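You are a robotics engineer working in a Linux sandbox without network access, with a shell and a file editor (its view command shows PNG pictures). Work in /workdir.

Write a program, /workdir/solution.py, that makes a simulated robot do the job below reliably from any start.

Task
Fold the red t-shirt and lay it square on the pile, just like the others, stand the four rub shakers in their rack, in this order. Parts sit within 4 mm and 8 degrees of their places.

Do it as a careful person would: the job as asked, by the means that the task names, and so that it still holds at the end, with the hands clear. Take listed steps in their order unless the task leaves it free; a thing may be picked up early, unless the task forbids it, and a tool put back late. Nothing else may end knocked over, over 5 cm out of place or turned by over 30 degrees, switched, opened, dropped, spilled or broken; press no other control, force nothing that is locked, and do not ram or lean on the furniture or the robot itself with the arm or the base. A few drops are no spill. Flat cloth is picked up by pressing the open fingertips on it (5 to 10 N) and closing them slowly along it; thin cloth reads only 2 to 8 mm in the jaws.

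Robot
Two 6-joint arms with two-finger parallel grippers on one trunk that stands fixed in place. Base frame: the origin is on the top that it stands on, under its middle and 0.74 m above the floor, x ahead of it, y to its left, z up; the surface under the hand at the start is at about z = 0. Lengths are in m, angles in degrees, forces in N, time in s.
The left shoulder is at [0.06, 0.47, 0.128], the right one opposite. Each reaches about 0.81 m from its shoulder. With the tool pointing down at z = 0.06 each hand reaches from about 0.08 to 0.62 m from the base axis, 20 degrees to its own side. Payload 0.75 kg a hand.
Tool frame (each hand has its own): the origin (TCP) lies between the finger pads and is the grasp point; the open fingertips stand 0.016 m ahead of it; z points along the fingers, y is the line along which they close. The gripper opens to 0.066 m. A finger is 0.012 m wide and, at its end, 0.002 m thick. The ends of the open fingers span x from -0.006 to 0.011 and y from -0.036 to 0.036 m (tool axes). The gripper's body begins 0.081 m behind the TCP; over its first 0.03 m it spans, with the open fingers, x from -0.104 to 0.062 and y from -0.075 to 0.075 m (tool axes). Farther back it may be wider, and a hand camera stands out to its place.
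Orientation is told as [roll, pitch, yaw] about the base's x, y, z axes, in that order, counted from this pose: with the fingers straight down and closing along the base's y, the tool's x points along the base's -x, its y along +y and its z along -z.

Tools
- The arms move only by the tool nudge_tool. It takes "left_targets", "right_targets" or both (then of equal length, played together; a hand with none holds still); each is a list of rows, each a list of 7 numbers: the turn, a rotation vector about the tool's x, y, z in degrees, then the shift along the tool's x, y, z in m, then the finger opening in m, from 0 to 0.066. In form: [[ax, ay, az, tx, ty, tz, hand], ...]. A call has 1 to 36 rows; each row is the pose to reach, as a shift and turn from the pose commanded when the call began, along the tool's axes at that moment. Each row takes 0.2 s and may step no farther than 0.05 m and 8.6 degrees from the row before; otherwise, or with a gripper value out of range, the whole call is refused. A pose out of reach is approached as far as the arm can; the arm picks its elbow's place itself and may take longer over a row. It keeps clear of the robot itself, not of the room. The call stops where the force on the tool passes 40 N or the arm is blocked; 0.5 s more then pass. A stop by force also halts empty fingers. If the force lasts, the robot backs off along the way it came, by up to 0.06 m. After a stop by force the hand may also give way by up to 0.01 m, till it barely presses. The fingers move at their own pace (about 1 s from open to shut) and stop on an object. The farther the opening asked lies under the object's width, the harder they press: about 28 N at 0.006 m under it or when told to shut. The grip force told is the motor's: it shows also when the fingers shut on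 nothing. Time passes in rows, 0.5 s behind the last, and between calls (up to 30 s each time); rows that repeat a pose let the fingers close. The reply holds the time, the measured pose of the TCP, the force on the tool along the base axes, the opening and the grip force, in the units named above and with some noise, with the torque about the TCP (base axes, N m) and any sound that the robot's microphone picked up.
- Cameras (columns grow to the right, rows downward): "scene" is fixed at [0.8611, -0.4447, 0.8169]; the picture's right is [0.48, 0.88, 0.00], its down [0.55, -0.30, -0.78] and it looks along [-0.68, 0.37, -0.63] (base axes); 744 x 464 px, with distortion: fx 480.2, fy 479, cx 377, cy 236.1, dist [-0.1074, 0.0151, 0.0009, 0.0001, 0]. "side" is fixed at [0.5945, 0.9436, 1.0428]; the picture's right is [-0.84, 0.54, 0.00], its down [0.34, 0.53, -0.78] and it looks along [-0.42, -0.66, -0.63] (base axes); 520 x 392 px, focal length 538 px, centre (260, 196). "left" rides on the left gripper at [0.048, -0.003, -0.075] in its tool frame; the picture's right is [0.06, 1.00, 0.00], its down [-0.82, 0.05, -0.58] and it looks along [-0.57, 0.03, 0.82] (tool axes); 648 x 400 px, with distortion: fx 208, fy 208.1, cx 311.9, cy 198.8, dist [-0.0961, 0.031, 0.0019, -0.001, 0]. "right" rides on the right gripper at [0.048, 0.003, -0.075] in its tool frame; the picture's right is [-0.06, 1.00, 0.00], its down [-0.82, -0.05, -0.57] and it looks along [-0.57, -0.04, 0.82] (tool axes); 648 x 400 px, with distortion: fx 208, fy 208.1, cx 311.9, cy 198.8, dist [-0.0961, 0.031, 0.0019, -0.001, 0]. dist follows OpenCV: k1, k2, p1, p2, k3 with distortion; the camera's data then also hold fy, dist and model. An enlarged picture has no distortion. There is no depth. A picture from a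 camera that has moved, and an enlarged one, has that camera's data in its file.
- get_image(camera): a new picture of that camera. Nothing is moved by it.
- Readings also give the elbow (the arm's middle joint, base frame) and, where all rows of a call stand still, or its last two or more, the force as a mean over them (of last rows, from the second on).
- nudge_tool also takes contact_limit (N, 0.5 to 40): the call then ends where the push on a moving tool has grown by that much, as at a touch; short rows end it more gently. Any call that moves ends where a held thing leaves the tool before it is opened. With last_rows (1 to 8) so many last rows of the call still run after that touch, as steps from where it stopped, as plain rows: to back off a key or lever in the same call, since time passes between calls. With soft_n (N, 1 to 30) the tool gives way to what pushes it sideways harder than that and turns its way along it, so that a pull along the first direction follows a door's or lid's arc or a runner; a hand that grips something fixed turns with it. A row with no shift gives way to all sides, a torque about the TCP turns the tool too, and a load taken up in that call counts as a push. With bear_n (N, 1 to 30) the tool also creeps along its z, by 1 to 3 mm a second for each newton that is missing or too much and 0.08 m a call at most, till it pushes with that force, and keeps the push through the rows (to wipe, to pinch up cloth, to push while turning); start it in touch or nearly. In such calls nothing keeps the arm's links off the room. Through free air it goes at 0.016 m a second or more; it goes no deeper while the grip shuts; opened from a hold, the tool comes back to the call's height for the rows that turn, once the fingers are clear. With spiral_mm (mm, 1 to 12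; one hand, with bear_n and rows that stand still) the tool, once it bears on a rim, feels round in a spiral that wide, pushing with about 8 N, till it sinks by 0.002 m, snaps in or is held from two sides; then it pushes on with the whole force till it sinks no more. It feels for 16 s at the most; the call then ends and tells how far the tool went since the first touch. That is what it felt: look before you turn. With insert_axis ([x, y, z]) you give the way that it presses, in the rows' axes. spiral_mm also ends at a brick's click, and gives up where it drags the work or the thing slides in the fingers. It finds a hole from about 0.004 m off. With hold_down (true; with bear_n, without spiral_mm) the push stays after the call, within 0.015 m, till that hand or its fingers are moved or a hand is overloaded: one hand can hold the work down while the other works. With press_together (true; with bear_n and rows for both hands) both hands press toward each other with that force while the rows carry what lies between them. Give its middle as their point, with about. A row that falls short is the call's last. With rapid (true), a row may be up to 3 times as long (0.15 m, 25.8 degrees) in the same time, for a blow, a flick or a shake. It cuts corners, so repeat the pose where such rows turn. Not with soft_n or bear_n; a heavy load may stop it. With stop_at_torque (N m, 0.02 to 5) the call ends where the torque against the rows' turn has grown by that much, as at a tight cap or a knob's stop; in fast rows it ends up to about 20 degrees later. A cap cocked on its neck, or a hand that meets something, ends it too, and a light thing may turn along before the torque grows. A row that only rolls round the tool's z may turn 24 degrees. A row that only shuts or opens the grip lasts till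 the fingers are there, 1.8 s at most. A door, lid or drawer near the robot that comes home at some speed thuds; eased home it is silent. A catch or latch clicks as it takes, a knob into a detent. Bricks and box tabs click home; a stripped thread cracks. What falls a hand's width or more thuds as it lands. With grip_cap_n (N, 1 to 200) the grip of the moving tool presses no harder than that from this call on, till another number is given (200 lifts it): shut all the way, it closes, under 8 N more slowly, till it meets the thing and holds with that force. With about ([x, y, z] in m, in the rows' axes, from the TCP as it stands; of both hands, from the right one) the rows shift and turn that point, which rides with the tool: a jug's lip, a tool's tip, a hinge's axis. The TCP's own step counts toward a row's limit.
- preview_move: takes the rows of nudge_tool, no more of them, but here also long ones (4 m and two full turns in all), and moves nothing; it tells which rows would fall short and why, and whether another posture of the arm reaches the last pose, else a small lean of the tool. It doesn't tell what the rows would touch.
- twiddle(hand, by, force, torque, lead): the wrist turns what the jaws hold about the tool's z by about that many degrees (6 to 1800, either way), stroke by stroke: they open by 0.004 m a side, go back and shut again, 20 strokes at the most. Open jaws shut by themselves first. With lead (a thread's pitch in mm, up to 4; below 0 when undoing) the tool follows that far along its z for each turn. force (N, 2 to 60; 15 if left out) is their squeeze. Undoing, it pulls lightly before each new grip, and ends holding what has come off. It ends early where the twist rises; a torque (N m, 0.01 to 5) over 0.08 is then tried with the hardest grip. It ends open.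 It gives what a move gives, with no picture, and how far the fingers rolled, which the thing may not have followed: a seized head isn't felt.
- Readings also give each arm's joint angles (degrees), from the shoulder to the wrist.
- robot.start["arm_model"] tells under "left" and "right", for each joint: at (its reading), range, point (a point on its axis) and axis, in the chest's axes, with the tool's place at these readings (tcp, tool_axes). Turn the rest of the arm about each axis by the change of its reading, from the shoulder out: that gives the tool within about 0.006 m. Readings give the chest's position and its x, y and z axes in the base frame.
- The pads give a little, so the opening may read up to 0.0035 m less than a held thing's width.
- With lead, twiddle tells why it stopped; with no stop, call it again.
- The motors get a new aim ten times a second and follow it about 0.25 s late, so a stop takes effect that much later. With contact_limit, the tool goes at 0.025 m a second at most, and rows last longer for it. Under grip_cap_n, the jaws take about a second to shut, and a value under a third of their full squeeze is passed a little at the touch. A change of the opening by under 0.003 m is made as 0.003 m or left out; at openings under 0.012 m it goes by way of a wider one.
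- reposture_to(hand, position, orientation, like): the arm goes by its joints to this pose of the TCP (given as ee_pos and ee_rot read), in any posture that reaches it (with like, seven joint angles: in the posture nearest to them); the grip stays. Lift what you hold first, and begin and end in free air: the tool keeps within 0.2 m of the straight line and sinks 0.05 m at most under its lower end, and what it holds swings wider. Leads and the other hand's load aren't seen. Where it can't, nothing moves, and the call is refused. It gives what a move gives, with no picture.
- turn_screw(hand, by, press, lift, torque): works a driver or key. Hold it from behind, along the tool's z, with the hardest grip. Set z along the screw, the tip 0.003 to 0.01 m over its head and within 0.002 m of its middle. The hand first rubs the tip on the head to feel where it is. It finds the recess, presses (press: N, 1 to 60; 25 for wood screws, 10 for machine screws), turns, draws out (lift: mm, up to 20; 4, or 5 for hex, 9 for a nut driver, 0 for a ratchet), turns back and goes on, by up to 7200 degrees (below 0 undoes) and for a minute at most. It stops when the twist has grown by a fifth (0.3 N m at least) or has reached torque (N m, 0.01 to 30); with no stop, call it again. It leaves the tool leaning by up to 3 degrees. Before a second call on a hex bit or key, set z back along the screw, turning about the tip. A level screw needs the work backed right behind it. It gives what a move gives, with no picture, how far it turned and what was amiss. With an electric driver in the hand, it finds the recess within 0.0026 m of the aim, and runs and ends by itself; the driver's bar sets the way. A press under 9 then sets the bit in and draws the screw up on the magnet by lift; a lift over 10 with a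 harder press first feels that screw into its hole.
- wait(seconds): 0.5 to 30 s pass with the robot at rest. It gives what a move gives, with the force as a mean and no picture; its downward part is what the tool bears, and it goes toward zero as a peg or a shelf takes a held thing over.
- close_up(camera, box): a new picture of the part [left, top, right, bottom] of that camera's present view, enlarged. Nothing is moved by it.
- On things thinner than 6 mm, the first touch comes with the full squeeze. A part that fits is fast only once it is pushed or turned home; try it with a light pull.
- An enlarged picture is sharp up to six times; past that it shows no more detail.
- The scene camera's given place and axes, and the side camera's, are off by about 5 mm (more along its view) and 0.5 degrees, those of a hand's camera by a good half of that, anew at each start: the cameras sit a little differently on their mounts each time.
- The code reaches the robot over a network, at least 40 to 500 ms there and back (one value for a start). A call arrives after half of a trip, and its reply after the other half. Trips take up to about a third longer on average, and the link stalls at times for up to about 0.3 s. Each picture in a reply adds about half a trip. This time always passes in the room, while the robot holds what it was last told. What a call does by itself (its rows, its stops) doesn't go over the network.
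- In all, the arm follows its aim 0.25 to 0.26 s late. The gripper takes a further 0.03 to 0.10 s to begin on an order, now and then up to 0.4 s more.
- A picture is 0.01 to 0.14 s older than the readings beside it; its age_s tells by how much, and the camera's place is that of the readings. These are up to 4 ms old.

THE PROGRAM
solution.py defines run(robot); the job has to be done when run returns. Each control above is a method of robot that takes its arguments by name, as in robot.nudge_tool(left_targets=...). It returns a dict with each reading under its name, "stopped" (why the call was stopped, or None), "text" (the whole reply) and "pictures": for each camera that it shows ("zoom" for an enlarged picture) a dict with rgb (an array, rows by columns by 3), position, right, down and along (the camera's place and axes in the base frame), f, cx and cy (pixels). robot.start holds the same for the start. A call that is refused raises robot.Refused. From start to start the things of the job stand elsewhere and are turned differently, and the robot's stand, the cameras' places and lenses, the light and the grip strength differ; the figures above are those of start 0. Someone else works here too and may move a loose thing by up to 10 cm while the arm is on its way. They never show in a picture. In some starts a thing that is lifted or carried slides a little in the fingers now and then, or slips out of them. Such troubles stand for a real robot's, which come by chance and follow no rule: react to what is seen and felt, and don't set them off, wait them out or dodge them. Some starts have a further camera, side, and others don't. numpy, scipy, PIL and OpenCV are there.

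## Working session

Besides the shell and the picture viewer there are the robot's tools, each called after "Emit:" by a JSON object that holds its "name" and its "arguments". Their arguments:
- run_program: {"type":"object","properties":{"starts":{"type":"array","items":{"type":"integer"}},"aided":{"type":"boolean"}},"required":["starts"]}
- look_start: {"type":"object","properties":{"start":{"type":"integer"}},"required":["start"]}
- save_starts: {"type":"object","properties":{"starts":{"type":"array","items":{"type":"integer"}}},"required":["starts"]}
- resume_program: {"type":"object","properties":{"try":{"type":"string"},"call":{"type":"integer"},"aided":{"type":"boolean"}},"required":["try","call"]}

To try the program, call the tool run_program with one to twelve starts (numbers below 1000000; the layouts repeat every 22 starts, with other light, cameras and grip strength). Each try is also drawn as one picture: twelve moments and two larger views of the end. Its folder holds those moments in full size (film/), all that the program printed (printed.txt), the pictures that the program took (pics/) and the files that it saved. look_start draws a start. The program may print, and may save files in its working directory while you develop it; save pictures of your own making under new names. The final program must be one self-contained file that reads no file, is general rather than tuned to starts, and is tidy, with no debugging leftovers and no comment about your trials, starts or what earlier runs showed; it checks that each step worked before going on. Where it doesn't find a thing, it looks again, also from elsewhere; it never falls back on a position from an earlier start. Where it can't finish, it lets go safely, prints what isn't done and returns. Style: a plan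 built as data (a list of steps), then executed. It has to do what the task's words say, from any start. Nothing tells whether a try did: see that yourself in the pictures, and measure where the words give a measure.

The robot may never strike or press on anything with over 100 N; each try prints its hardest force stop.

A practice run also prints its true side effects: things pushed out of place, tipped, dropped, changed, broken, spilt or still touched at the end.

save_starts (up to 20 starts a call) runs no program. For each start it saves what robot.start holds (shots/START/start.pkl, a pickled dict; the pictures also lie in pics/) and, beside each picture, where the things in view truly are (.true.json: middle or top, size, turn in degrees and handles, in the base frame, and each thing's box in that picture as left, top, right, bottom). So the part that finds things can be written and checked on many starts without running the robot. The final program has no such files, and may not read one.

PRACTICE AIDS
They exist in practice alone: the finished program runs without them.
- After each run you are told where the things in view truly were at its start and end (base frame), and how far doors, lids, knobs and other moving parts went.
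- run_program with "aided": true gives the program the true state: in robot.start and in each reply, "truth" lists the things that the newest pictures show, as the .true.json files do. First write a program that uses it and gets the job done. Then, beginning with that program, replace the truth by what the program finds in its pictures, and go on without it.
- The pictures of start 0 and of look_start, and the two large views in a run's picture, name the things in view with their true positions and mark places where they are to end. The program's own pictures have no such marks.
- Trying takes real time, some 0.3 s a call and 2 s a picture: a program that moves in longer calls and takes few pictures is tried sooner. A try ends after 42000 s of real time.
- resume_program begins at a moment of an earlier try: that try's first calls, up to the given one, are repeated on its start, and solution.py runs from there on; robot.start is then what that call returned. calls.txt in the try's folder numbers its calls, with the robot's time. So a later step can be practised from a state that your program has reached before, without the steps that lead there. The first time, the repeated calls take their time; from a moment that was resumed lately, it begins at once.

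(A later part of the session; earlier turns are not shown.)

View /tmp/a.png

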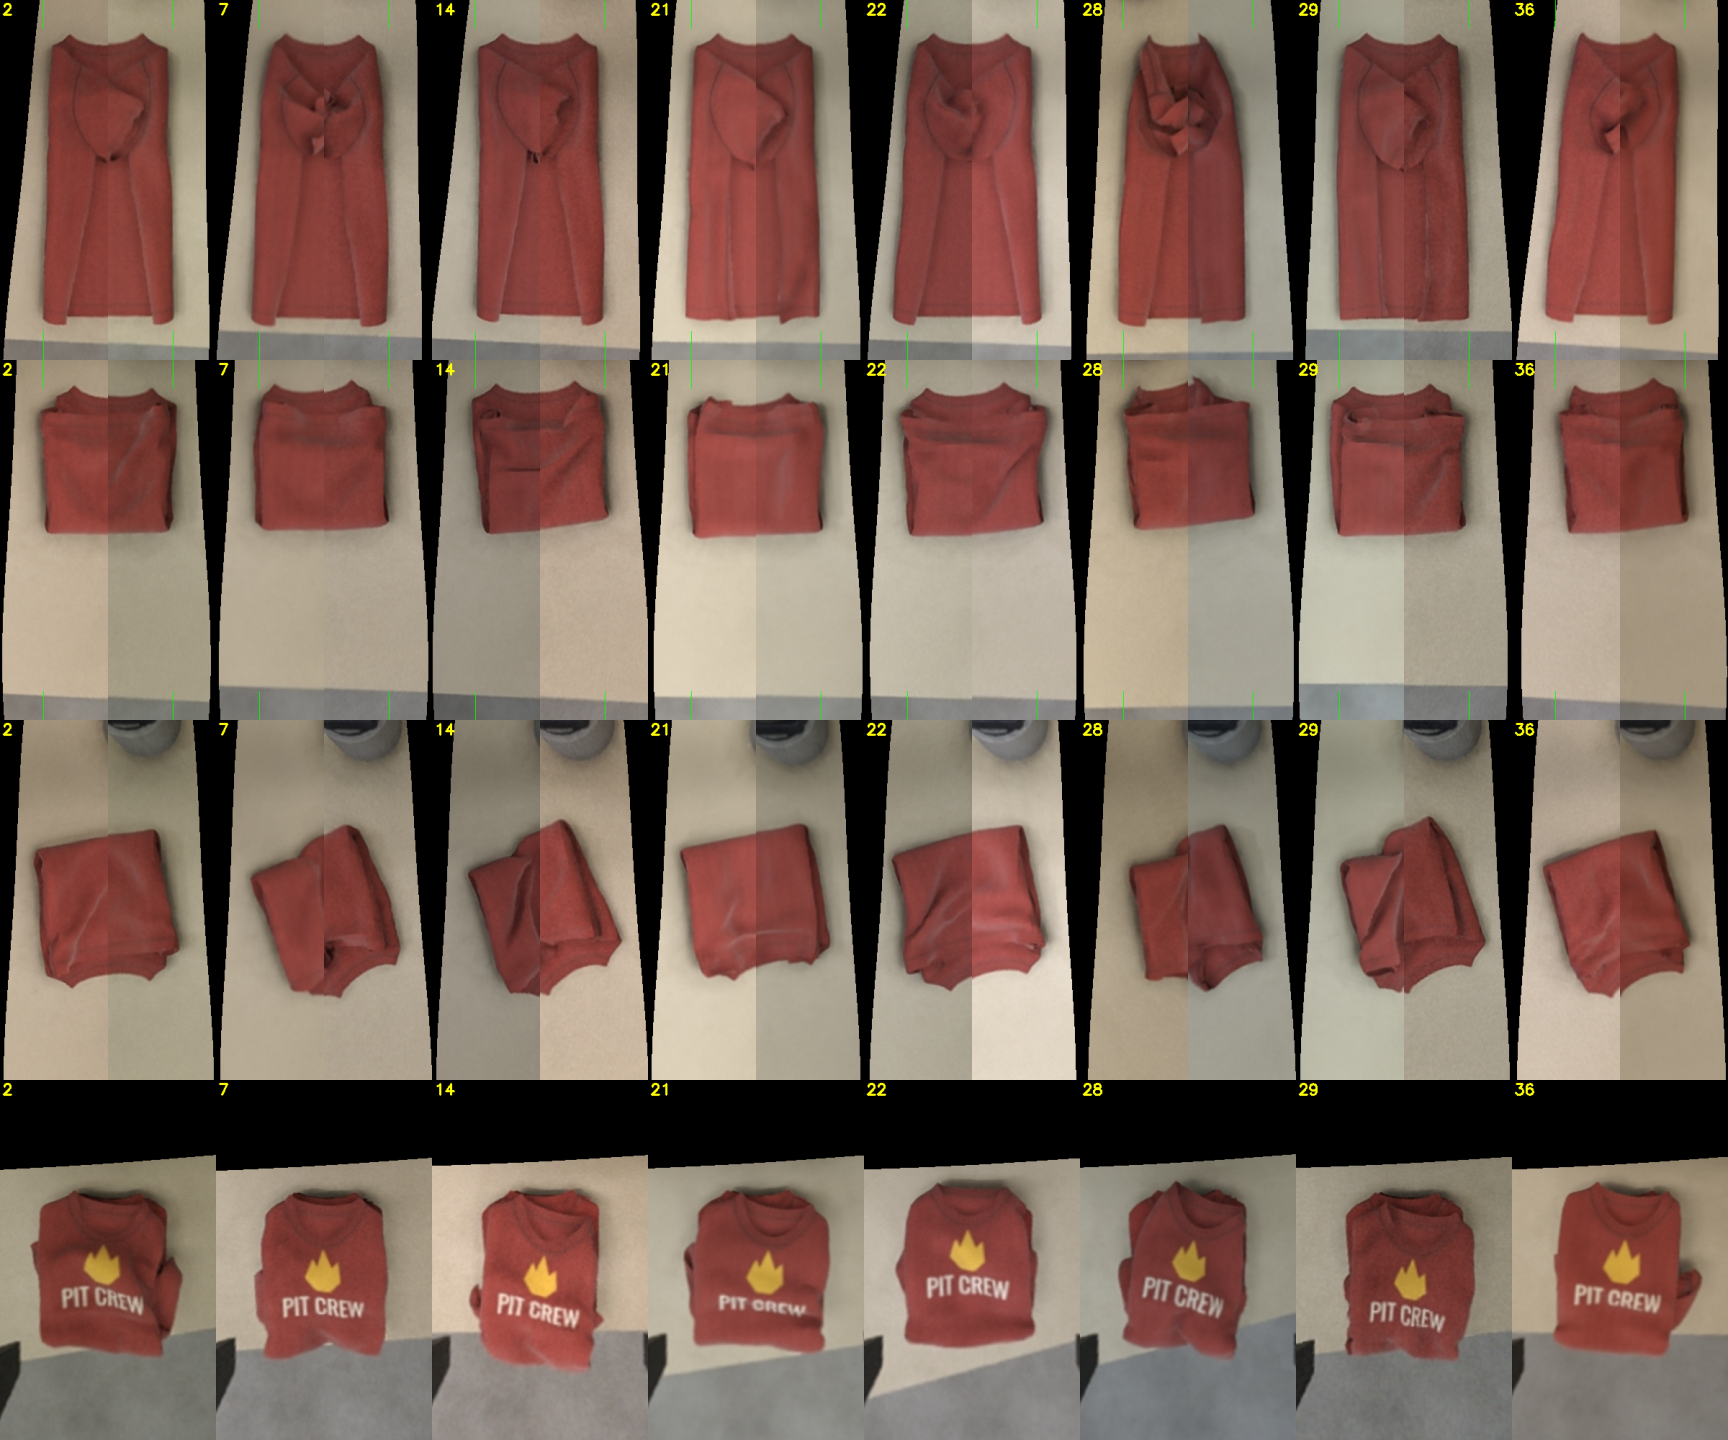

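```bash
cd /workdir; ls; ls dev
```

```text
dev
pics
runs
shots
solution.py
start0
L.py
a_geom.py
b_arm.py
c_view.py
cal.py
d_cal.py
des.py
e1.py
e2.py
e3.py
e_cloth.py
fake.py
fit.pkl
fr.py
lib0.py
mk
mkr
ms.py
ov.py
reg.py
reg2.py
reg3.py
sag.py
sh.py
sheet.py
t1.py
t2.py
t3.py
t4.py
t5.py
t6.py
t7.py
u.py
x1.py
x2.py
x3.py
x4.py
x5.py
x_dev.py
zs.py
```

```bash
cd /workdir/dev; cat a_geom.py b_arm.py
```

```text
"""Fold the t-shirt onto the pile, then stand the four rub shakers in their rack.

Lengths are in metres and angles in degrees, except joint angles, which are in
radians. A pose is a 4x4 matrix in the base frame. A "true" pose is a reading
corrected by the arm's error model, which is fitted from pictures at the outset.
"""
from dataclasses import dataclass

import cv2
import numpy as np
from scipy.spatial.transform import Rotation

X, Y, Z = np.eye(3)
HANDS = ("left", "right")
FINGERS_DOWN = np.diag([-1.0, 1.0, -1.0])
FINGERTIP = 0.016          # the fingertips stand this far ahead of the TCP
WIDE_OPEN = 0.066
TRAVEL_HEIGHT = 0.17       # an empty hand clears everything on the table


class Trouble(Exception):
    """A step cannot be finished."""


# ---------------------------------------------------------------- geometry

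def unit(vector):
    return np.asarray(vector, float) / (np.linalg.norm(vector) + 1e-12)


def turn(axis, degrees):
    return Rotation.from_rotvec(np.asarray(axis, float) * np.radians(degrees)).as_matrix()


def turn_between(first, second):
    """Rotation vector, in the first pose's axes, that leads to the second pose."""
    return Rotation.from_matrix(first[:3, :3].T @ second[:3, :3]).as_rotvec(degrees=True)


def heading(degrees):
    return turn(Z, degrees) @ X


def bearing(vector):
    return float(np.degrees(np.arctan2(vector[1], vector[0])))


def wrap(degrees):
    return (degrees + 180.0) % 360.0 - 180.0


def at_height(point, height):
    return np.array([point[0], point[1], height])


def pose(position, rotation):
    matrix = np.eye(4)
    matrix[:3, :3], matrix[:3, 3] = rotation, position
    return matrix


def shifted(matrix, shift):
    return pose(matrix[:3, 3] + shift, matrix[:3, :3])


def blend(first, second, share):
    rotation = first[:3, :3] @ turn(turn_between(first, second), share)
    return pose(first[:3, 3] + share * (second[:3, 3] - first[:3, 3]), rotation)


def pointing_down(yaw, lean=0.0, toward=0.0):
    """Tool rotation with the fingers leaning from straight down toward a bearing."""
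    return turn(heading(toward - 90.0), lean) @ turn(Z, yaw) @ FINGERS_DOWN


def tip_pose(tip, rotation):
    return pose(tip - FINGERTIP * rotation[:, 2], rotation)


def tip_of(matrix):
    return matrix[:3, 3] + FINGERTIP * matrix[:3, 2]


@dataclass
class Frame:
    """A place and direction on the table: u runs along the bearing, v to its left."""
    origin: np.ndarray
    yaw: float

    def point(self, u, v, z=0.0):
        return at_height(self.origin, z) + turn(Z, self.yaw) @ [u, v, 0.0]

    def local(self, points):
        return (np.asarray(points)[..., :2] - self.origin[:2]) @ turn(Z, self.yaw)[:2, :2]

    def world(self, points, z=0.0):
        flat = np.asarray(points) @ turn(Z, self.yaw)[:2, :2].T + self.origin[:2]
        return np.concatenate([flat, np.full(flat.shape[:-1] + (1,), z)], -1)


# ---------------------------------------------------------------- one arm

class Arm:
    """Kinematics of one arm, with its sag, its friction and the error of its readings.

    The joints are: swing about the vertical, dip of the upper arm, bend of the
    elbow, roll of the forearm, pitch of the wrist and spin of the tool.
    """

    AXES = (Z, Y, Y, X, Y, X)
    TOOL = np.array([[0.0, 0.0, 1.0], [0.0, 1.0, 0.0], [-1.0, 0.0, 0.0]])
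    CLEAR_SIGHT = unit([-0.11, 0.0, 0.99])                    # middle of what the fingers don't hide
    LOWEST = np.radians([-150, -175, 22, -100, 12, -168])
    HIGHEST = np.radians([150, -11, 162, 100, 120, 168])
    SAG = np.radians([0, 0.085, 0.16, 0.9, 0.3, 0])           # per N m of gravity
    FRICTION = np.radians([0.23, 0.42, 0.48, 0.1, 0.1, 0.3])
    # Spread of: joint offsets, flex under gravity, camera shift, camera turn.
    ERROR_SPREAD = np.r_[np.radians([1.5, 1.5, 1.5, 3.5, 2.5, 2.5, 0.1, 0.15, 0.6, 0.5]),
                         [0.0022] * 3, np.radians([0.25] * 3)]

    def __init__(self, model, chest):
        points = np.array(model["point"])
        self.shoulder = points[1] + chest
        self.upper = np.linalg.norm(points[3] - points[1])
        self.fore = np.linalg.norm(points[5] - points[3])
        self.hand = np.linalg.norm(np.array(model["tcp"]) - points[5])
        self.error = np.zeros(len(self.ERROR_SPREAD))
        self.mount = None            # told pose of the hand camera in the tool's frame
        self.read = None             # last reading of the TCP
        self.sent = None             # pose that the motors were last told, in readings' terms
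        self.aim = None              # true pose that the arm was last sent to
        self.lag = np.zeros(6)       # side of its friction band that each joint is on
        self.grip = WIDE_OPEN

    def chain(self, joints):
        """Point and axis of each joint, and the pose of the TCP."""
        place, rotation, points, axes = self.shoulder, np.eye(3), [], []
        for axis, angle, link in zip(self.AXES, joints, (0, self.upper, self.fore, 0, 0, self.hand)):
            points.append(place)
            axes.append(rotation @ axis)
            rotation = rotation @ cv2.Rodrigues(axis * angle)[0]
            place = place + link * rotation[:, 0]
        return np.array(points), np.array(axes), pose(place, rotation @ self.TOOL)

    def joints(self, target):
        """Joint angles, elbow up, for a pose; the arm is stretched if it is too far."""
        wrist = target[:3, 3] - self.hand * target[:3, 2] - self.shoulder
        span = np.linalg.norm(wrist)
        cosine = (span ** 2 - self.upper ** 2 - self.fore ** 2) / (2 * self.upper * self.fore)
        bend = np.arccos(np.clip(cosine, -1, 1))
        swing = np.arctan2(wrist[1], wrist[0])
        dip = -np.arcsin(wrist[2] / span) - np.arctan2(self.fore * np.sin(bend),
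                                                        self.upper + self.fore * np.cos(bend))
        forearm = turn(Z, np.degrees(swing)) @ turn(Y, np.degrees(dip + bend))
        rest = forearm.T @ target[:3, :3] @ self.TOOL.T
        return np.array([swing, dip, bend, np.arctan2(rest[1, 0], -rest[2, 0]),
                         np.arccos(np.clip(rest[0, 0], -1, 1)), np.arctan2(rest[0, 1], rest[0, 2])])

    def gravity(self, joints):
        """Rough torque of the arm's weight about each joint."""
        points, axes, tool = self.chain(joints)
        weights = ((7.8, (points[1] + points[2]) / 2, 1), (6.9, (points[2] + points[4]) / 2, 2),
                   (2.0, points[4], 4), (6.9, (tool @ [-0.015, 0, -0.11, 1])[:3], 5))
        torque = np.zeros(6)
        for weight, centre, last in weights:
            lever = centre - points[:last + 1]
            torque[:last + 1] += weight * (lever[:, 0] * axes[:last + 1, 1] - lever[:, 1] * axes[:last + 1, 0])
        return torque

    def misreading(self, joints, error=None):
        error = self.error if error is None else error
        return error[:6] + np.r_[0, error[6:10], 0] * self.gravity(joints)

    def true_pose(self, read=None, error=None):
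        joints = self.joints(self.read if read is None else read)
        return self.chain(joints + self.misreading(joints, error))[2]

    def true_camera(self, told, error=None):
        """True pose of the hand camera, given the pose that came with its picture."""
        error = self.error if error is None else error
        mount = pose(self.mount[:3, 3] + error[10:13], cv2.Rodrigues(error[13:])[0] @ self.mount[:3, :3])
        return self.true_pose(told @ np.linalg.inv(self.mount), error) @ mount

    def motor_joints(self, target):
        """Joint angles that the motors must be told to bring the TCP to a true pose."""
        joints = self.joints(target)
        return joints - self.misreading(joints) - self.SAG * self.gravity(joints)

    def reaches(self, target):
        true, told = self.joints(target), self.motor_joints(target)
        return bool(true[2] > self.LOWEST[2] and (told > self.LOWEST).all() and (told < self.HIGHEST).all())

    def outward(self, point):
        return bearing(point - self.shoulder)

    def distance(self, point):
        return float(np.linalg.norm((point - self.shoulder)[:2]))

    def upright(self, tip, rotation):
        """Fingertip pose, leaning outward no more than it takes to be within reach."""
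        for lean in np.arange(0.0, 50.0, 1.0):
            target = tip_pose(tip, turn(heading(self.outward(tip) - 90.0), lean) @ rotation)
            if self.reaches(target):
                return target
        raise Trouble(f"the place {np.round(tip, 2)} is out of reach")

    def level_jaws(self, tip, rotation):
        """Fingertip pose within reach, leaning only about the line along which the fingers close."""
        way = np.sign(np.cross(rotation[:, 1], rotation[:, 2]) @ heading(self.outward(tip)))
        for lean in np.arange(0.0, 50.0, 1.0):
            target = tip_pose(tip, rotation @ turn(Y, way * lean))
            if self.reaches(target) and self.reaches(shifted(target, 0.02 * Z)):
                return target
        raise Trouble(f"the place {np.round(tip, 2)} is out of reach")

    def viewpoint(self, target, distance, rotation):
        """Pose from which the hand camera sees a point past the fingers, leaning as reach demands."""
        for lean in np.arange(0.0, 60.0, 2.0):
            leaning = turn(heading(self.outward(target) - 90.0), lean) @ rotation
            place = pose(target - leaning @ (distance * self.CLEAR_SIGHT + self.mount[:3, 3]), leaning)
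            if self.reaches(place):
                return place
        raise Trouble(f"the place {np.round(target, 2)} cannot be looked at")


# ---------------------------------------------------------------- the robot

class Rig:
    """The robot's controls, in true base-frame poses."""

    ROWS_PER_CALL = 36
    ROW_TURN = 7.0

    def __init__(self, robot):
        self.robot = robot
        start = robot.start
        self.arms = {hand: Arm(start["arm_model"][hand], np.array(start["chest position"]))
                     for hand in HANDS}
        self.fixed_cameras = [name for name in start["pictures"] if name not in HANDS]
        self.note(start)
        for hand, arm in self.arms.items():
            arm.mount = np.linalg.inv(arm.read) @ View(start["pictures"][hand]).told
            self.resume_from_reading(hand)

    def note(self, reply):
        self.reply = reply
        for hand, arm in self.arms.items():
            rotation = Rotation.from_euler("xyz", reply[hand + "_ee_rot"], degrees=True).as_matrix()
            arm.read = pose(reply[hand + "_ee_pos"], rotation @ FINGERS_DOWN)

    def opening(self, hand):
        return self.reply[hand + "_gripper_width"]

    def where(self, hand):
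        return self.arms[hand].true_pose()

    def look(self, camera):
        picture = self.robot.get_image(camera=camera)["pictures"][camera]
        return View(picture, self.arms.get(camera))

    def wait(self, seconds):
        self.note(self.robot.wait(seconds=seconds))

    def play(self, rows, **options):
        """Play rows of (true pose, opening) for each hand; False if the robot stopped early."""
        orders = {hand: self._orders(self.arms[hand], rows[hand]) for hand in rows}
        total = len(next(iter(rows.values())))
        done = 0
        while done < total:
            count = min(self._rows_that_fit(self.arms[hand], orders[hand][done:]) for hand in rows)
            targets = {hand + "_targets": [self._row(self.arms[hand], *order)
                                           for order in orders[hand][done:done + count]] for hand in rows}
            self.note(self.robot.nudge_tool(**targets, **options))
            done += count
            fell_short = any("out of reach" in key for key in self.reply)
            for hand in rows:
                arm = self.arms[hand]
                (arm.sent, arm.grip), arm.aim = orders[hand][done - 1], rows[hand][done - 1][0]
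                if self.reply["stopped"] or fell_short:
                    self.resume_from_reading(hand)
            if self.reply["stopped"] or fell_short:
                return False
        return True

    @staticmethod
    def _orders(arm, rows):
        """Motor poses for rows of true poses, each joint led by its friction."""
        orders, before = [], arm.motor_joints(arm.aim)
        for target, grip in rows:
            joints = arm.motor_joints(target)
            arm.lag = np.clip(arm.lag + (joints - before) / np.radians(0.15), -1, 1)
            orders.append((arm.chain(joints + arm.lag * arm.FRICTION)[2], grip))
            before = joints
        return orders

    def _rows_that_fit(self, arm, orders):
        for count, (target, _) in enumerate(orders[:self.ROWS_PER_CALL]):
            if np.linalg.norm(turn_between(arm.sent, target)) > 160:
                return count
        return min(len(orders), self.ROWS_PER_CALL)

    @staticmethod
    def _row(arm, target, grip):
        shift = arm.sent[:3, :3].T @ (target[:3, 3] - arm.sent[:3, 3])
        return [*turn_between(arm.sent, target).tolist(), *shift.tolist(), float(grip)]

    def resume_from_reading(self, hand):
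        """Take the arm's reading as its aim, after the robot has changed the aim by itself."""
        arm = self.arms[hand]
        arm.aim = arm.true_pose()
        arm.sent = arm.chain(arm.motor_joints(arm.aim) + arm.lag * arm.FRICTION)[2]

    def rows(self, start, waypoints, step):
        """Rows for each hand along straight lines through waypoints of (pose, opening)."""
        rows = {hand: [] for hand in waypoints}
        before = dict(start)
        for leg in zip(*waypoints.values()):
            after = dict(zip(waypoints, leg))
            count = max(max(np.linalg.norm(after[hand][0][:3, 3] - before[hand][0][:3, 3]) / step,
                            np.linalg.norm(turn_between(before[hand][0], after[hand][0])) / self.ROW_TURN, 1)
                        for hand in rows)
            for share in np.linspace(0, 1, int(np.ceil(count)) + 1)[1:]:
                for hand in rows:
                    (first, was), (second, grip) = before[hand], after[hand]
                    rows[hand].append((blend(first, second, share), was + share * (grip - was)))
            before = after
        return rows

    def follow(self, paths, step=0.03, grip=None, **options):
        """Move hands together along straight lines through their lists of poses."""
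        for hand in paths:
            self.resume_from_reading(hand)
        start = {hand: (self.arms[hand].aim, self.arms[hand].grip) for hand in paths}
        waypoints = {hand: [(target, self.arms[hand].grip if grip is None else grip) for target in path]
                     for hand, path in paths.items()}
        return self.play(self.rows(start, waypoints, step), **options)

    def set_grip(self, hands, openings, **options):
        """Keep the hands still while their fingers go through a list of openings."""
        return self.play({hand: [(self.arms[hand].aim, grip) for grip in openings] for hand in hands}, **options)

    def settle(self, targets, tolerance=0.002, tries=3):
        """Correct what friction has left between the hands and their target poses."""
        for _ in range(tries):
            off = {hand: [target] for hand, target in targets.items()
                   if np.linalg.norm(self.where(hand)[:3, 3] - target[:3, 3]) > tolerance
                   or np.linalg.norm(turn_between(self.where(hand), target)) > 1.2}
            if not off:
                return
            self.follow(off, step=0.01)

    def travel(self, targets, height=TRAVEL_HEIGHT, grip=None):
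        """Rise to a clear height, swing over by the joints and come down to the target poses."""
        paths = {}
        for hand, target in targets.items():
            arm = self.arms[hand]
            first, last = (self._raised(arm, end, height) for end in (arm.true_pose(), target))
            over = np.linspace(arm.joints(first), arm.joints(last), 25)
            paths[hand] = [arm.true_pose()] + [arm.chain(joints)[2] for joints in over] + [target]
        paths = {hand: self._even_steps(path) for hand, path in paths.items()}
        longest = max(map(len, paths.values()))
        paths = {hand: path + path[-1:] * (longest - len(path)) for hand, path in paths.items()}
        if not self.follow(paths, step=0.04, grip=grip):
            raise Trouble(f"a move was cut short: {self.reply['stopped'] or 'out of reach'}")

    @staticmethod
    def _raised(arm, start, height):
        tip = tip_of(start)
        return start if tip[2] >= height else arm.upright(at_height(tip, height), start[:3, :3])

    def _even_steps(self, path):
        """The same path, in as few poses as the limits of a row allow."""
        effort = np.cumsum([0] + [max(np.linalg.norm(b[:3, 3] - a[:3, 3]) / 0.036,
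                                      np.linalg.norm(turn_between(a, b)) / (self.ROW_TURN - 0.3), 1e-6)
                                  for a, b in zip(path, path[1:])])
        marks = np.interp(np.linspace(0, effort[-1], int(effort[-1]) + 2)[1:], effort, np.arange(len(path)))
        legs = np.minimum(marks.astype(int), len(path) - 2)
        return [blend(path[leg], path[leg + 1], mark - leg) for leg, mark in zip(legs, marks)]
```

```bash
cd /workdir/dev; cat c_view.py d_cal.py e_cloth.py
```

```text
# ---------------------------------------------------------------- pictures

class View:
    """One picture with its camera, and its colours measured against the table's."""

    def __init__(self, picture, arm=None):
        self.arm = arm
        self.rgb = np.asarray(picture["rgb"])
        axes = np.array([picture["right"], picture["down"], picture["along"]], float).T
        self.told = pose(picture["position"], Rotation.from_matrix(axes).as_matrix())
        self.focal = np.array([picture["f"], picture.get("fy") or picture["f"]], float)
        self.centre = np.array([picture["cx"], picture["cy"]], float) - 0.5
        self.lens = np.array(picture.get("dist") if picture.get("dist") is not None else np.zeros(5), float)
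        self.pose = arm.true_camera(self.told) if arm else self.told
        self.colour = cv2.GaussianBlur(self.rgb.astype(np.float32), (0, 0), 0.8) + 2
        relative = np.log(self.colour / self._table_colour())
        self.light = relative[..., 1]
        self.redness = relative[..., 0] - relative[..., 1]
        self.blueness = relative[..., 2] - relative[..., 1]

    def _table_colour(self):
        """The commonest bright, pale colour where the camera looks at the table's plane."""
        grid = np.stack(np.meshgrid(np.arange(-0.1, 0.5, 0.008), np.arange(-0.7, 0.7, 0.008), [0.0]), -1)
        seen = self.sample(self.colour, grid[:, :, 0]).reshape(-1, 3)
        seen = seen[np.isfinite(seen[:, 0])]
        for pixels in (seen, self.colour.reshape(-1, 3)[::17]):
            pale = pixels[(pixels[:, 0] < 1.28 * pixels[:, 1]) & (pixels[:, 1] > 75)]
            if len(pale) > 30:
                return np.median(pale[pale[:, 1] >= np.percentile(pale[:, 1], 35)], 0)
        return np.array([165.0, 153.0, 132.0], np.float32)

    def project(self, points):
        """Pixels of base-frame points; far off the picture for points out of sight."""
        local = (np.asarray(points) - self.pose[:3, 3]) @ self.pose[:3, :3]
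        x, y = np.moveaxis(local[..., :2] / np.maximum(local[..., 2:], 1e-4), -1, 0)
        k1, k2, p1, p2, k3 = self.lens
        square = np.minimum(x * x + y * y, 5.0)
        radial = 1 + square * (k1 + square * (k2 + square * k3))
        bent = np.stack([x * radial + 2 * p1 * x * y + p2 * (square + 2 * x * x),
                         y * radial + 2 * p2 * x * y + p1 * (square + 2 * y * y)], -1)
        return np.where((square < 5.0)[..., None], bent * self.focal + self.centre, -1e3)

    def rays(self, pixels):
        """Directions, in the camera's axes and of depth 1, through pixels."""
        bent = (np.asarray(pixels, float) - self.centre) / self.focal
        k1, k2, p1, p2, k3 = self.lens
        x, y = bent.T
        for _ in range(12):
            square = x * x + y * y
            radial = 1 + square * (k1 + square * (k2 + square * k3))
            x, y = ((bent[:, 0] - 2 * p1 * x * y - p2 * (square + 2 * x * x)) / radial,
                    (bent[:, 1] - 2 * p2 * x * y - p1 * (square + 2 * y * y)) / radial)
        return np.stack([x, y, np.ones(len(x))], -1)

    def on_plane(self, rays, height):
        """Where rays meet a level plane, and at what depth."""
        directions = rays @ self.pose[:3, :3].T
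        depth = (height - self.pose[2, 3]) / np.minimum(directions[:, 2], -0.02)
        return self.pose[:3, 3] + directions * depth[:, None], depth

    def sample(self, image, points):
        """Values of an image at a two-dimensional array of points; NaN out of sight."""
        pixels = self.project(points).astype(np.float32)
        return cv2.remap(image.astype(np.float32), pixels[..., 0], pixels[..., 1], cv2.INTER_LINEAR,
                         borderMode=cv2.BORDER_CONSTANT, borderValue=(np.nan,) * 4)

    def red(self):
        return (self.redness > 0.33) & (self.blueness > -0.13) & (self.colour[..., 0] > 35)

    def table(self):
        return (abs(self.redness) < 0.14) & (self.blueness > -0.15) & (self.light > -0.55)

    def outline(self, inside, contrast):
        """Sub-pixel points where a coloured region borders on the table; contrast is high within it."""
        inside = cv2.morphologyEx(inside.astype(np.uint8), cv2.MORPH_OPEN, np.ones((3, 3)))
        contours = [c[::2, 0] for c in cv2.findContours(inside, cv2.RETR_LIST, cv2.CHAIN_APPROX_NONE)[0]
                    if len(c) > 40]
        if not contours:
            return np.zeros((0, 2))
        points = np.vstack(contours)
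        slope = np.gradient(cv2.GaussianBlur(inside.astype(np.float32), (0, 0), 1.5))
        normals = -np.stack([slope[axis][points[:, 1], points[:, 0]] for axis in (1, 0)], -1)
        normals /= np.linalg.norm(normals, axis=1, keepdims=True) + 1e-9
        across = (points[:, None] + np.arange(-4, 4.1, 0.5)[:, None] * normals[:, None]).astype(np.float32)
        profile, within, beyond = (cv2.remap(image.astype(np.float32), across[..., 0], across[..., 1], cv2.INTER_LINEAR)
                                   for image in (contrast, inside, self.table()))
        drop = profile[:, :1] - profile[:, -1:]
        edge = 0.5 * np.clip((profile - profile[:, -1:]) / np.maximum(drop, 1e-3), 0, 1).sum(1) - 3.65
        good = (within[:, 0] > 0.9) & (beyond[:, -1] > 0.9) & (drop[:, 0] > 8)
        return (points + edge[:, None] * normals)[good]


# ---------------------------------------------------------------- the flat shirt, and calibration on it

# Half of the garment's pattern: u runs from the back of the neck to the hem, v across.
HALF_PATTERN = np.array([
    (-0.0015, 0.0), (-0.0025, 0.0147), (-0.0047, 0.0263), (-0.0083, 0.0377), (-0.0142, 0.0464),
    (-0.0149, 0.0513), (-0.0049, 0.0619), (0.0204, 0.1221), (0.0315, 0.1486), (0.0527, 0.189),
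    (0.0842, 0.2408), (0.1695, 0.1868), (0.152, 0.1505), (0.3861, 0.1497)])
PATTERN = np.vstack([HALF_PATTERN, (HALF_PATTERN * [1, -1])[:0:-1]])
CLOTH_HEIGHT = 0.003


def to_outline(points, corners):
    """Signed distance of points from a polygon (positive outside), and its normals there."""
    sides = np.roll(corners, -1, 0) - corners
    normals = np.stack([-sides[:, 1], sides[:, 0]], -1) / np.linalg.norm(sides, axis=1, keepdims=True)
    offsets = points[:, None] - corners
    offsets = offsets - np.clip((offsets * sides).sum(2) / (sides ** 2).sum(1), 0, 1)[..., None] * sides
    outward = (offsets * normals).sum(2)
    nearest = (np.linalg.norm(offsets, axis=2) - 1e-6 * abs(outward)).argmin(1)
    each = np.arange(len(points))
    return np.linalg.norm(offsets[each, nearest], axis=1) * np.sign(outward[each, nearest]), normals[nearest]


def spot_shirt(views):
    """Rough frame of the flat shirt, by laying its pattern over what is red on the table; or None."""
    cell = 0.008
    xs, ys = np.arange(-0.1, 0.7, cell), np.arange(-0.7, 0.7, cell)
    grid = np.stack(np.meshgrid(xs, ys, [CLOTH_HEIGHT], indexing="ij"), -1)[:, :, 0]
    votes = sum(np.nan_to_num(view.sample(1.0 * view.red() - view.table(), grid)) * (0.4 if view.arm else 1.0)
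                for view in views)
    votes = np.clip(votes, -1, 1).astype(np.float32)
    span = np.arange(-40, 41) * cell
    around = np.stack(np.meshgrid(span, span, indexing="ij"), -1)
    middle = np.array([0.19, 0.0])
    best = (0.0, None)
    for yaw in np.arange(-45.0, 46.0, 3.0):
        distance = to_outline(Frame(np.zeros(3), yaw).local(around).reshape(-1, 2) + middle, PATTERN)[0]
        stencil = np.where(distance < 0, 1.0, np.where(distance < 0.05, -1.0, 0.0)).reshape(around.shape[:2])
        match = cv2.filter2D(votes, -1, stencil.astype(np.float32), borderType=cv2.BORDER_CONSTANT)
        row, column = np.unravel_index(match.argmax(), match.shape)
        if match[row, column] / abs(stencil).sum() > best[0]:
            origin = np.array([xs[row], ys[column], 0.0]) - middle[0] * heading(yaw)
            best = (match[row, column] / abs(stencil).sum(), Frame(origin, yaw))
    return best[1] if best[0] > 0.3 else None


def cloth_rays(view):
    """Rays through the points where red cloth borders on the table."""
    return view.rays(view.outline(view.red(), view.colour[..., 0] - view.colour[..., 1]))


def outline_misfit(view, rays, shirt):
    """Pixel distances of rays from the shirt's pattern, with their slopes in the camera's
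    shift and turn and in the shirt's shift and turn."""
    points, depth = view.on_plane(rays, CLOTH_HEIGHT)
    distance, normals = to_outline(shirt.local(points), PATTERN)
    normals = normals @ turn(Z, shirt.yaw)[:2, :2].T
    sight = points - view.pose[:3, 3]
    planes = np.c_[normals, -(sight[:, :2] * normals).sum(1) / sight[:, 2]]
    scale = view.focal[0] / depth / np.linalg.norm((planes @ view.pose[:3, :3])[:, :2], axis=1)
    lever = points - shirt.origin
    by_shirt = -np.c_[normals, lever[:, 0] * normals[:, 1] - lever[:, 1] * normals[:, 0]]
    misfit = (distance - 0.0012 * abs(planes[:, 2])) * scale
    return misfit, np.c_[planes, np.cross(sight, planes)] * scale[:, None], by_shirt * scale[:, None]


def camera_slopes(view):
    """How a hand camera shifts and turns with each term of its arm's error."""
    slopes = []
    for nudge in np.eye(len(view.arm.error)) * 1e-4:
        moved = view.arm.true_camera(view.told, view.arm.error + nudge)
        spin = Rotation.from_matrix(moved[:3, :3] @ view.pose[:3, :3].T).as_rotvec()
        slopes.append(np.r_[moved[:3, 3] - view.pose[:3, 3], spin] / 1e-4)
    return np.array(slopes).T


def calibrate(arms, views, shirt):
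    """Fit both arms' errors and the shirt's frame to the shirt's outline in hand-camera views.

    Returns the frame and, for each arm, the share of outline points that fit.
    """
    size = len(Arm.ERROR_SPREAD)
    prior = np.diag(1 / np.r_[np.tile(Arm.ERROR_SPREAD, len(arms)), 0.05, 0.05, 0.2] ** 2)
    wobble = np.diag(1 / np.r_[[0.0006] * 3, [np.radians(0.12)] * 3] ** 2)
    sightings = []
    for view in views:
        rays = cloth_rays(view)
        points, depth = view.on_plane(rays, CLOTH_HEIGHT)
        near = (to_outline(shirt.local(points), PATTERN)[0] < 0.03 + 0.15 * depth) & (depth < 0.75)
        sightings.append((view, rays[near], arms.index(view.arm), camera_slopes(view)))
    for reach in (25, 18, 12, 9, 6, 4, 3, 2, 1.5, 1, 1, 1):
        normal = prior.copy()
        pull = prior @ np.r_[np.concatenate([arm.error for arm in arms]), 0, 0, 0]
        fitting = [[] for _ in arms]
        for view, rays, index, slopes in sightings:
            misfit, by_camera, by_shirt = outline_misfit(view, rays, shirt)
            fitting[index].extend(abs(misfit) < 2.5)
            jacobian = np.zeros((len(rays), len(prior)))
            jacobian[:, index * size:(index + 1) * size], jacobian[:, -3:] = by_camera @ slopes, by_shirt
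            weight = 0.1 / reach ** 2 / (1 + (misfit / reach) ** 2) ** 2
            # Each view may be off by a little play of its own, which is eliminated here.
            coupling = jacobian.T @ (by_camera * weight[:, None])
            own = coupling @ np.linalg.inv(by_camera.T @ (by_camera * weight[:, None]) + wobble)
            normal += jacobian.T @ (jacobian * weight[:, None]) - own @ coupling.T
            pull += jacobian.T @ (weight * misfit) - own @ by_camera.T @ (weight * misfit)
        change = -np.linalg.solve(normal, pull)
        for index, arm in enumerate(arms):
            arm.error = arm.error + change[index * size:(index + 1) * size]
        shirt = Frame(shirt.origin + [change[-3], change[-2], 0], shirt.yaw + np.degrees(change[-1]))
        for view in views:
            view.pose = view.arm.true_camera(view.told)
    return shirt, [float(np.mean(fits)) if len(fits) > 200 else 0.0 for fits in fitting]


# ---------------------------------------------------------------- handling cloth

SIDE = {"left": 1, "right": -1}
# Left hand's views of the flat shirt (the right's are mirrored): u, v, distance, yaw, lean, toward.
CALIBRATION_VIEWS = (
    (0.35, 0.00, 0.36, -120, 35, -80), (0.35, 0.16, 0.36, -60, 35, -140), (0.06, 0.11, 0.41, 0, 35, -90),
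    (0.09, 0.00, 0.35, 0, 20, -60), (0.21, 0.14, 0.33, 10, 25, 10), (0.33, 0.08, 0.30, 30, 35, -160))


def look_from_both_sides(rig, frame, u, v, distance, yaw, lean, toward):
    """A picture from each hand, each from its own side of a frame."""
    rig.travel({hand: rig.arms[hand].viewpoint(
        frame.point(u, side * v), distance, pointing_down(frame.yaw + side * yaw, lean, frame.yaw + side * toward))
        for hand, side in SIDE.items()})
    return [rig.look(hand) for hand in HANDS]


def cloth_outline(views, height):
    """Points of the base frame's plane where red cloth borders on the table."""
    points = []
    for view in views:
        seen, depth = view.on_plane(cloth_rays(view), height)
        points.append(seen[depth < 0.7, :2])
    return np.vstack(points)


def track(frame, points, corners, trusted):
    """Move a frame so that the trusted part of a polygon in it meets the outline points."""
    for reach in (0.03, 0.02, 0.012, 0.008, 0.005, 0.003, 0.002, 0.002):
        local = frame.local(points)
        local = local[trusted(local)]
        distance, normals = to_outline(local, corners)
        slopes = np.c_[normals, local[:, 0] * normals[:, 1] - local[:, 1] * normals[:, 0]]
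        weighted = slopes / (1 + (distance[:, None] / reach) ** 2) ** 2
        u, v, yaw = np.linalg.solve(weighted.T @ slopes + np.diag([0.5, 0.5, 0.02]), weighted.T @ distance)
        frame = Frame(frame.point(u, v), frame.yaw + np.degrees(yaw))
    return frame


def pinch(rig, targets, opening=0.03, press=7):
    """Press the open fingertips on the cloth and close them; True if each hand holds some."""
    hands = list(targets)
    above = {hand: shifted(target, 0.012 * Z) for hand, target in targets.items()}
    rig.travel(above, grip=opening)
    rig.settle(above)
    rig.follow({hand: [target] for hand, target in targets.items()}, step=0.006)
    bearing_down = dict(bear_n=press, insert_axis=(-targets[hands[0]][2, :3]).tolist())
    rig.set_grip(hands, [opening] * 4, **bearing_down)
    rig.set_grip(hands, [opening * 0.66, opening * 0.33, 0], **bearing_down)
    rig.follow({hand: [shifted(rig.where(hand), 0.018 * Z)] for hand in hands}, step=0.01)
    return all(rig.opening(hand) > 0.0008 for hand in hands)
```

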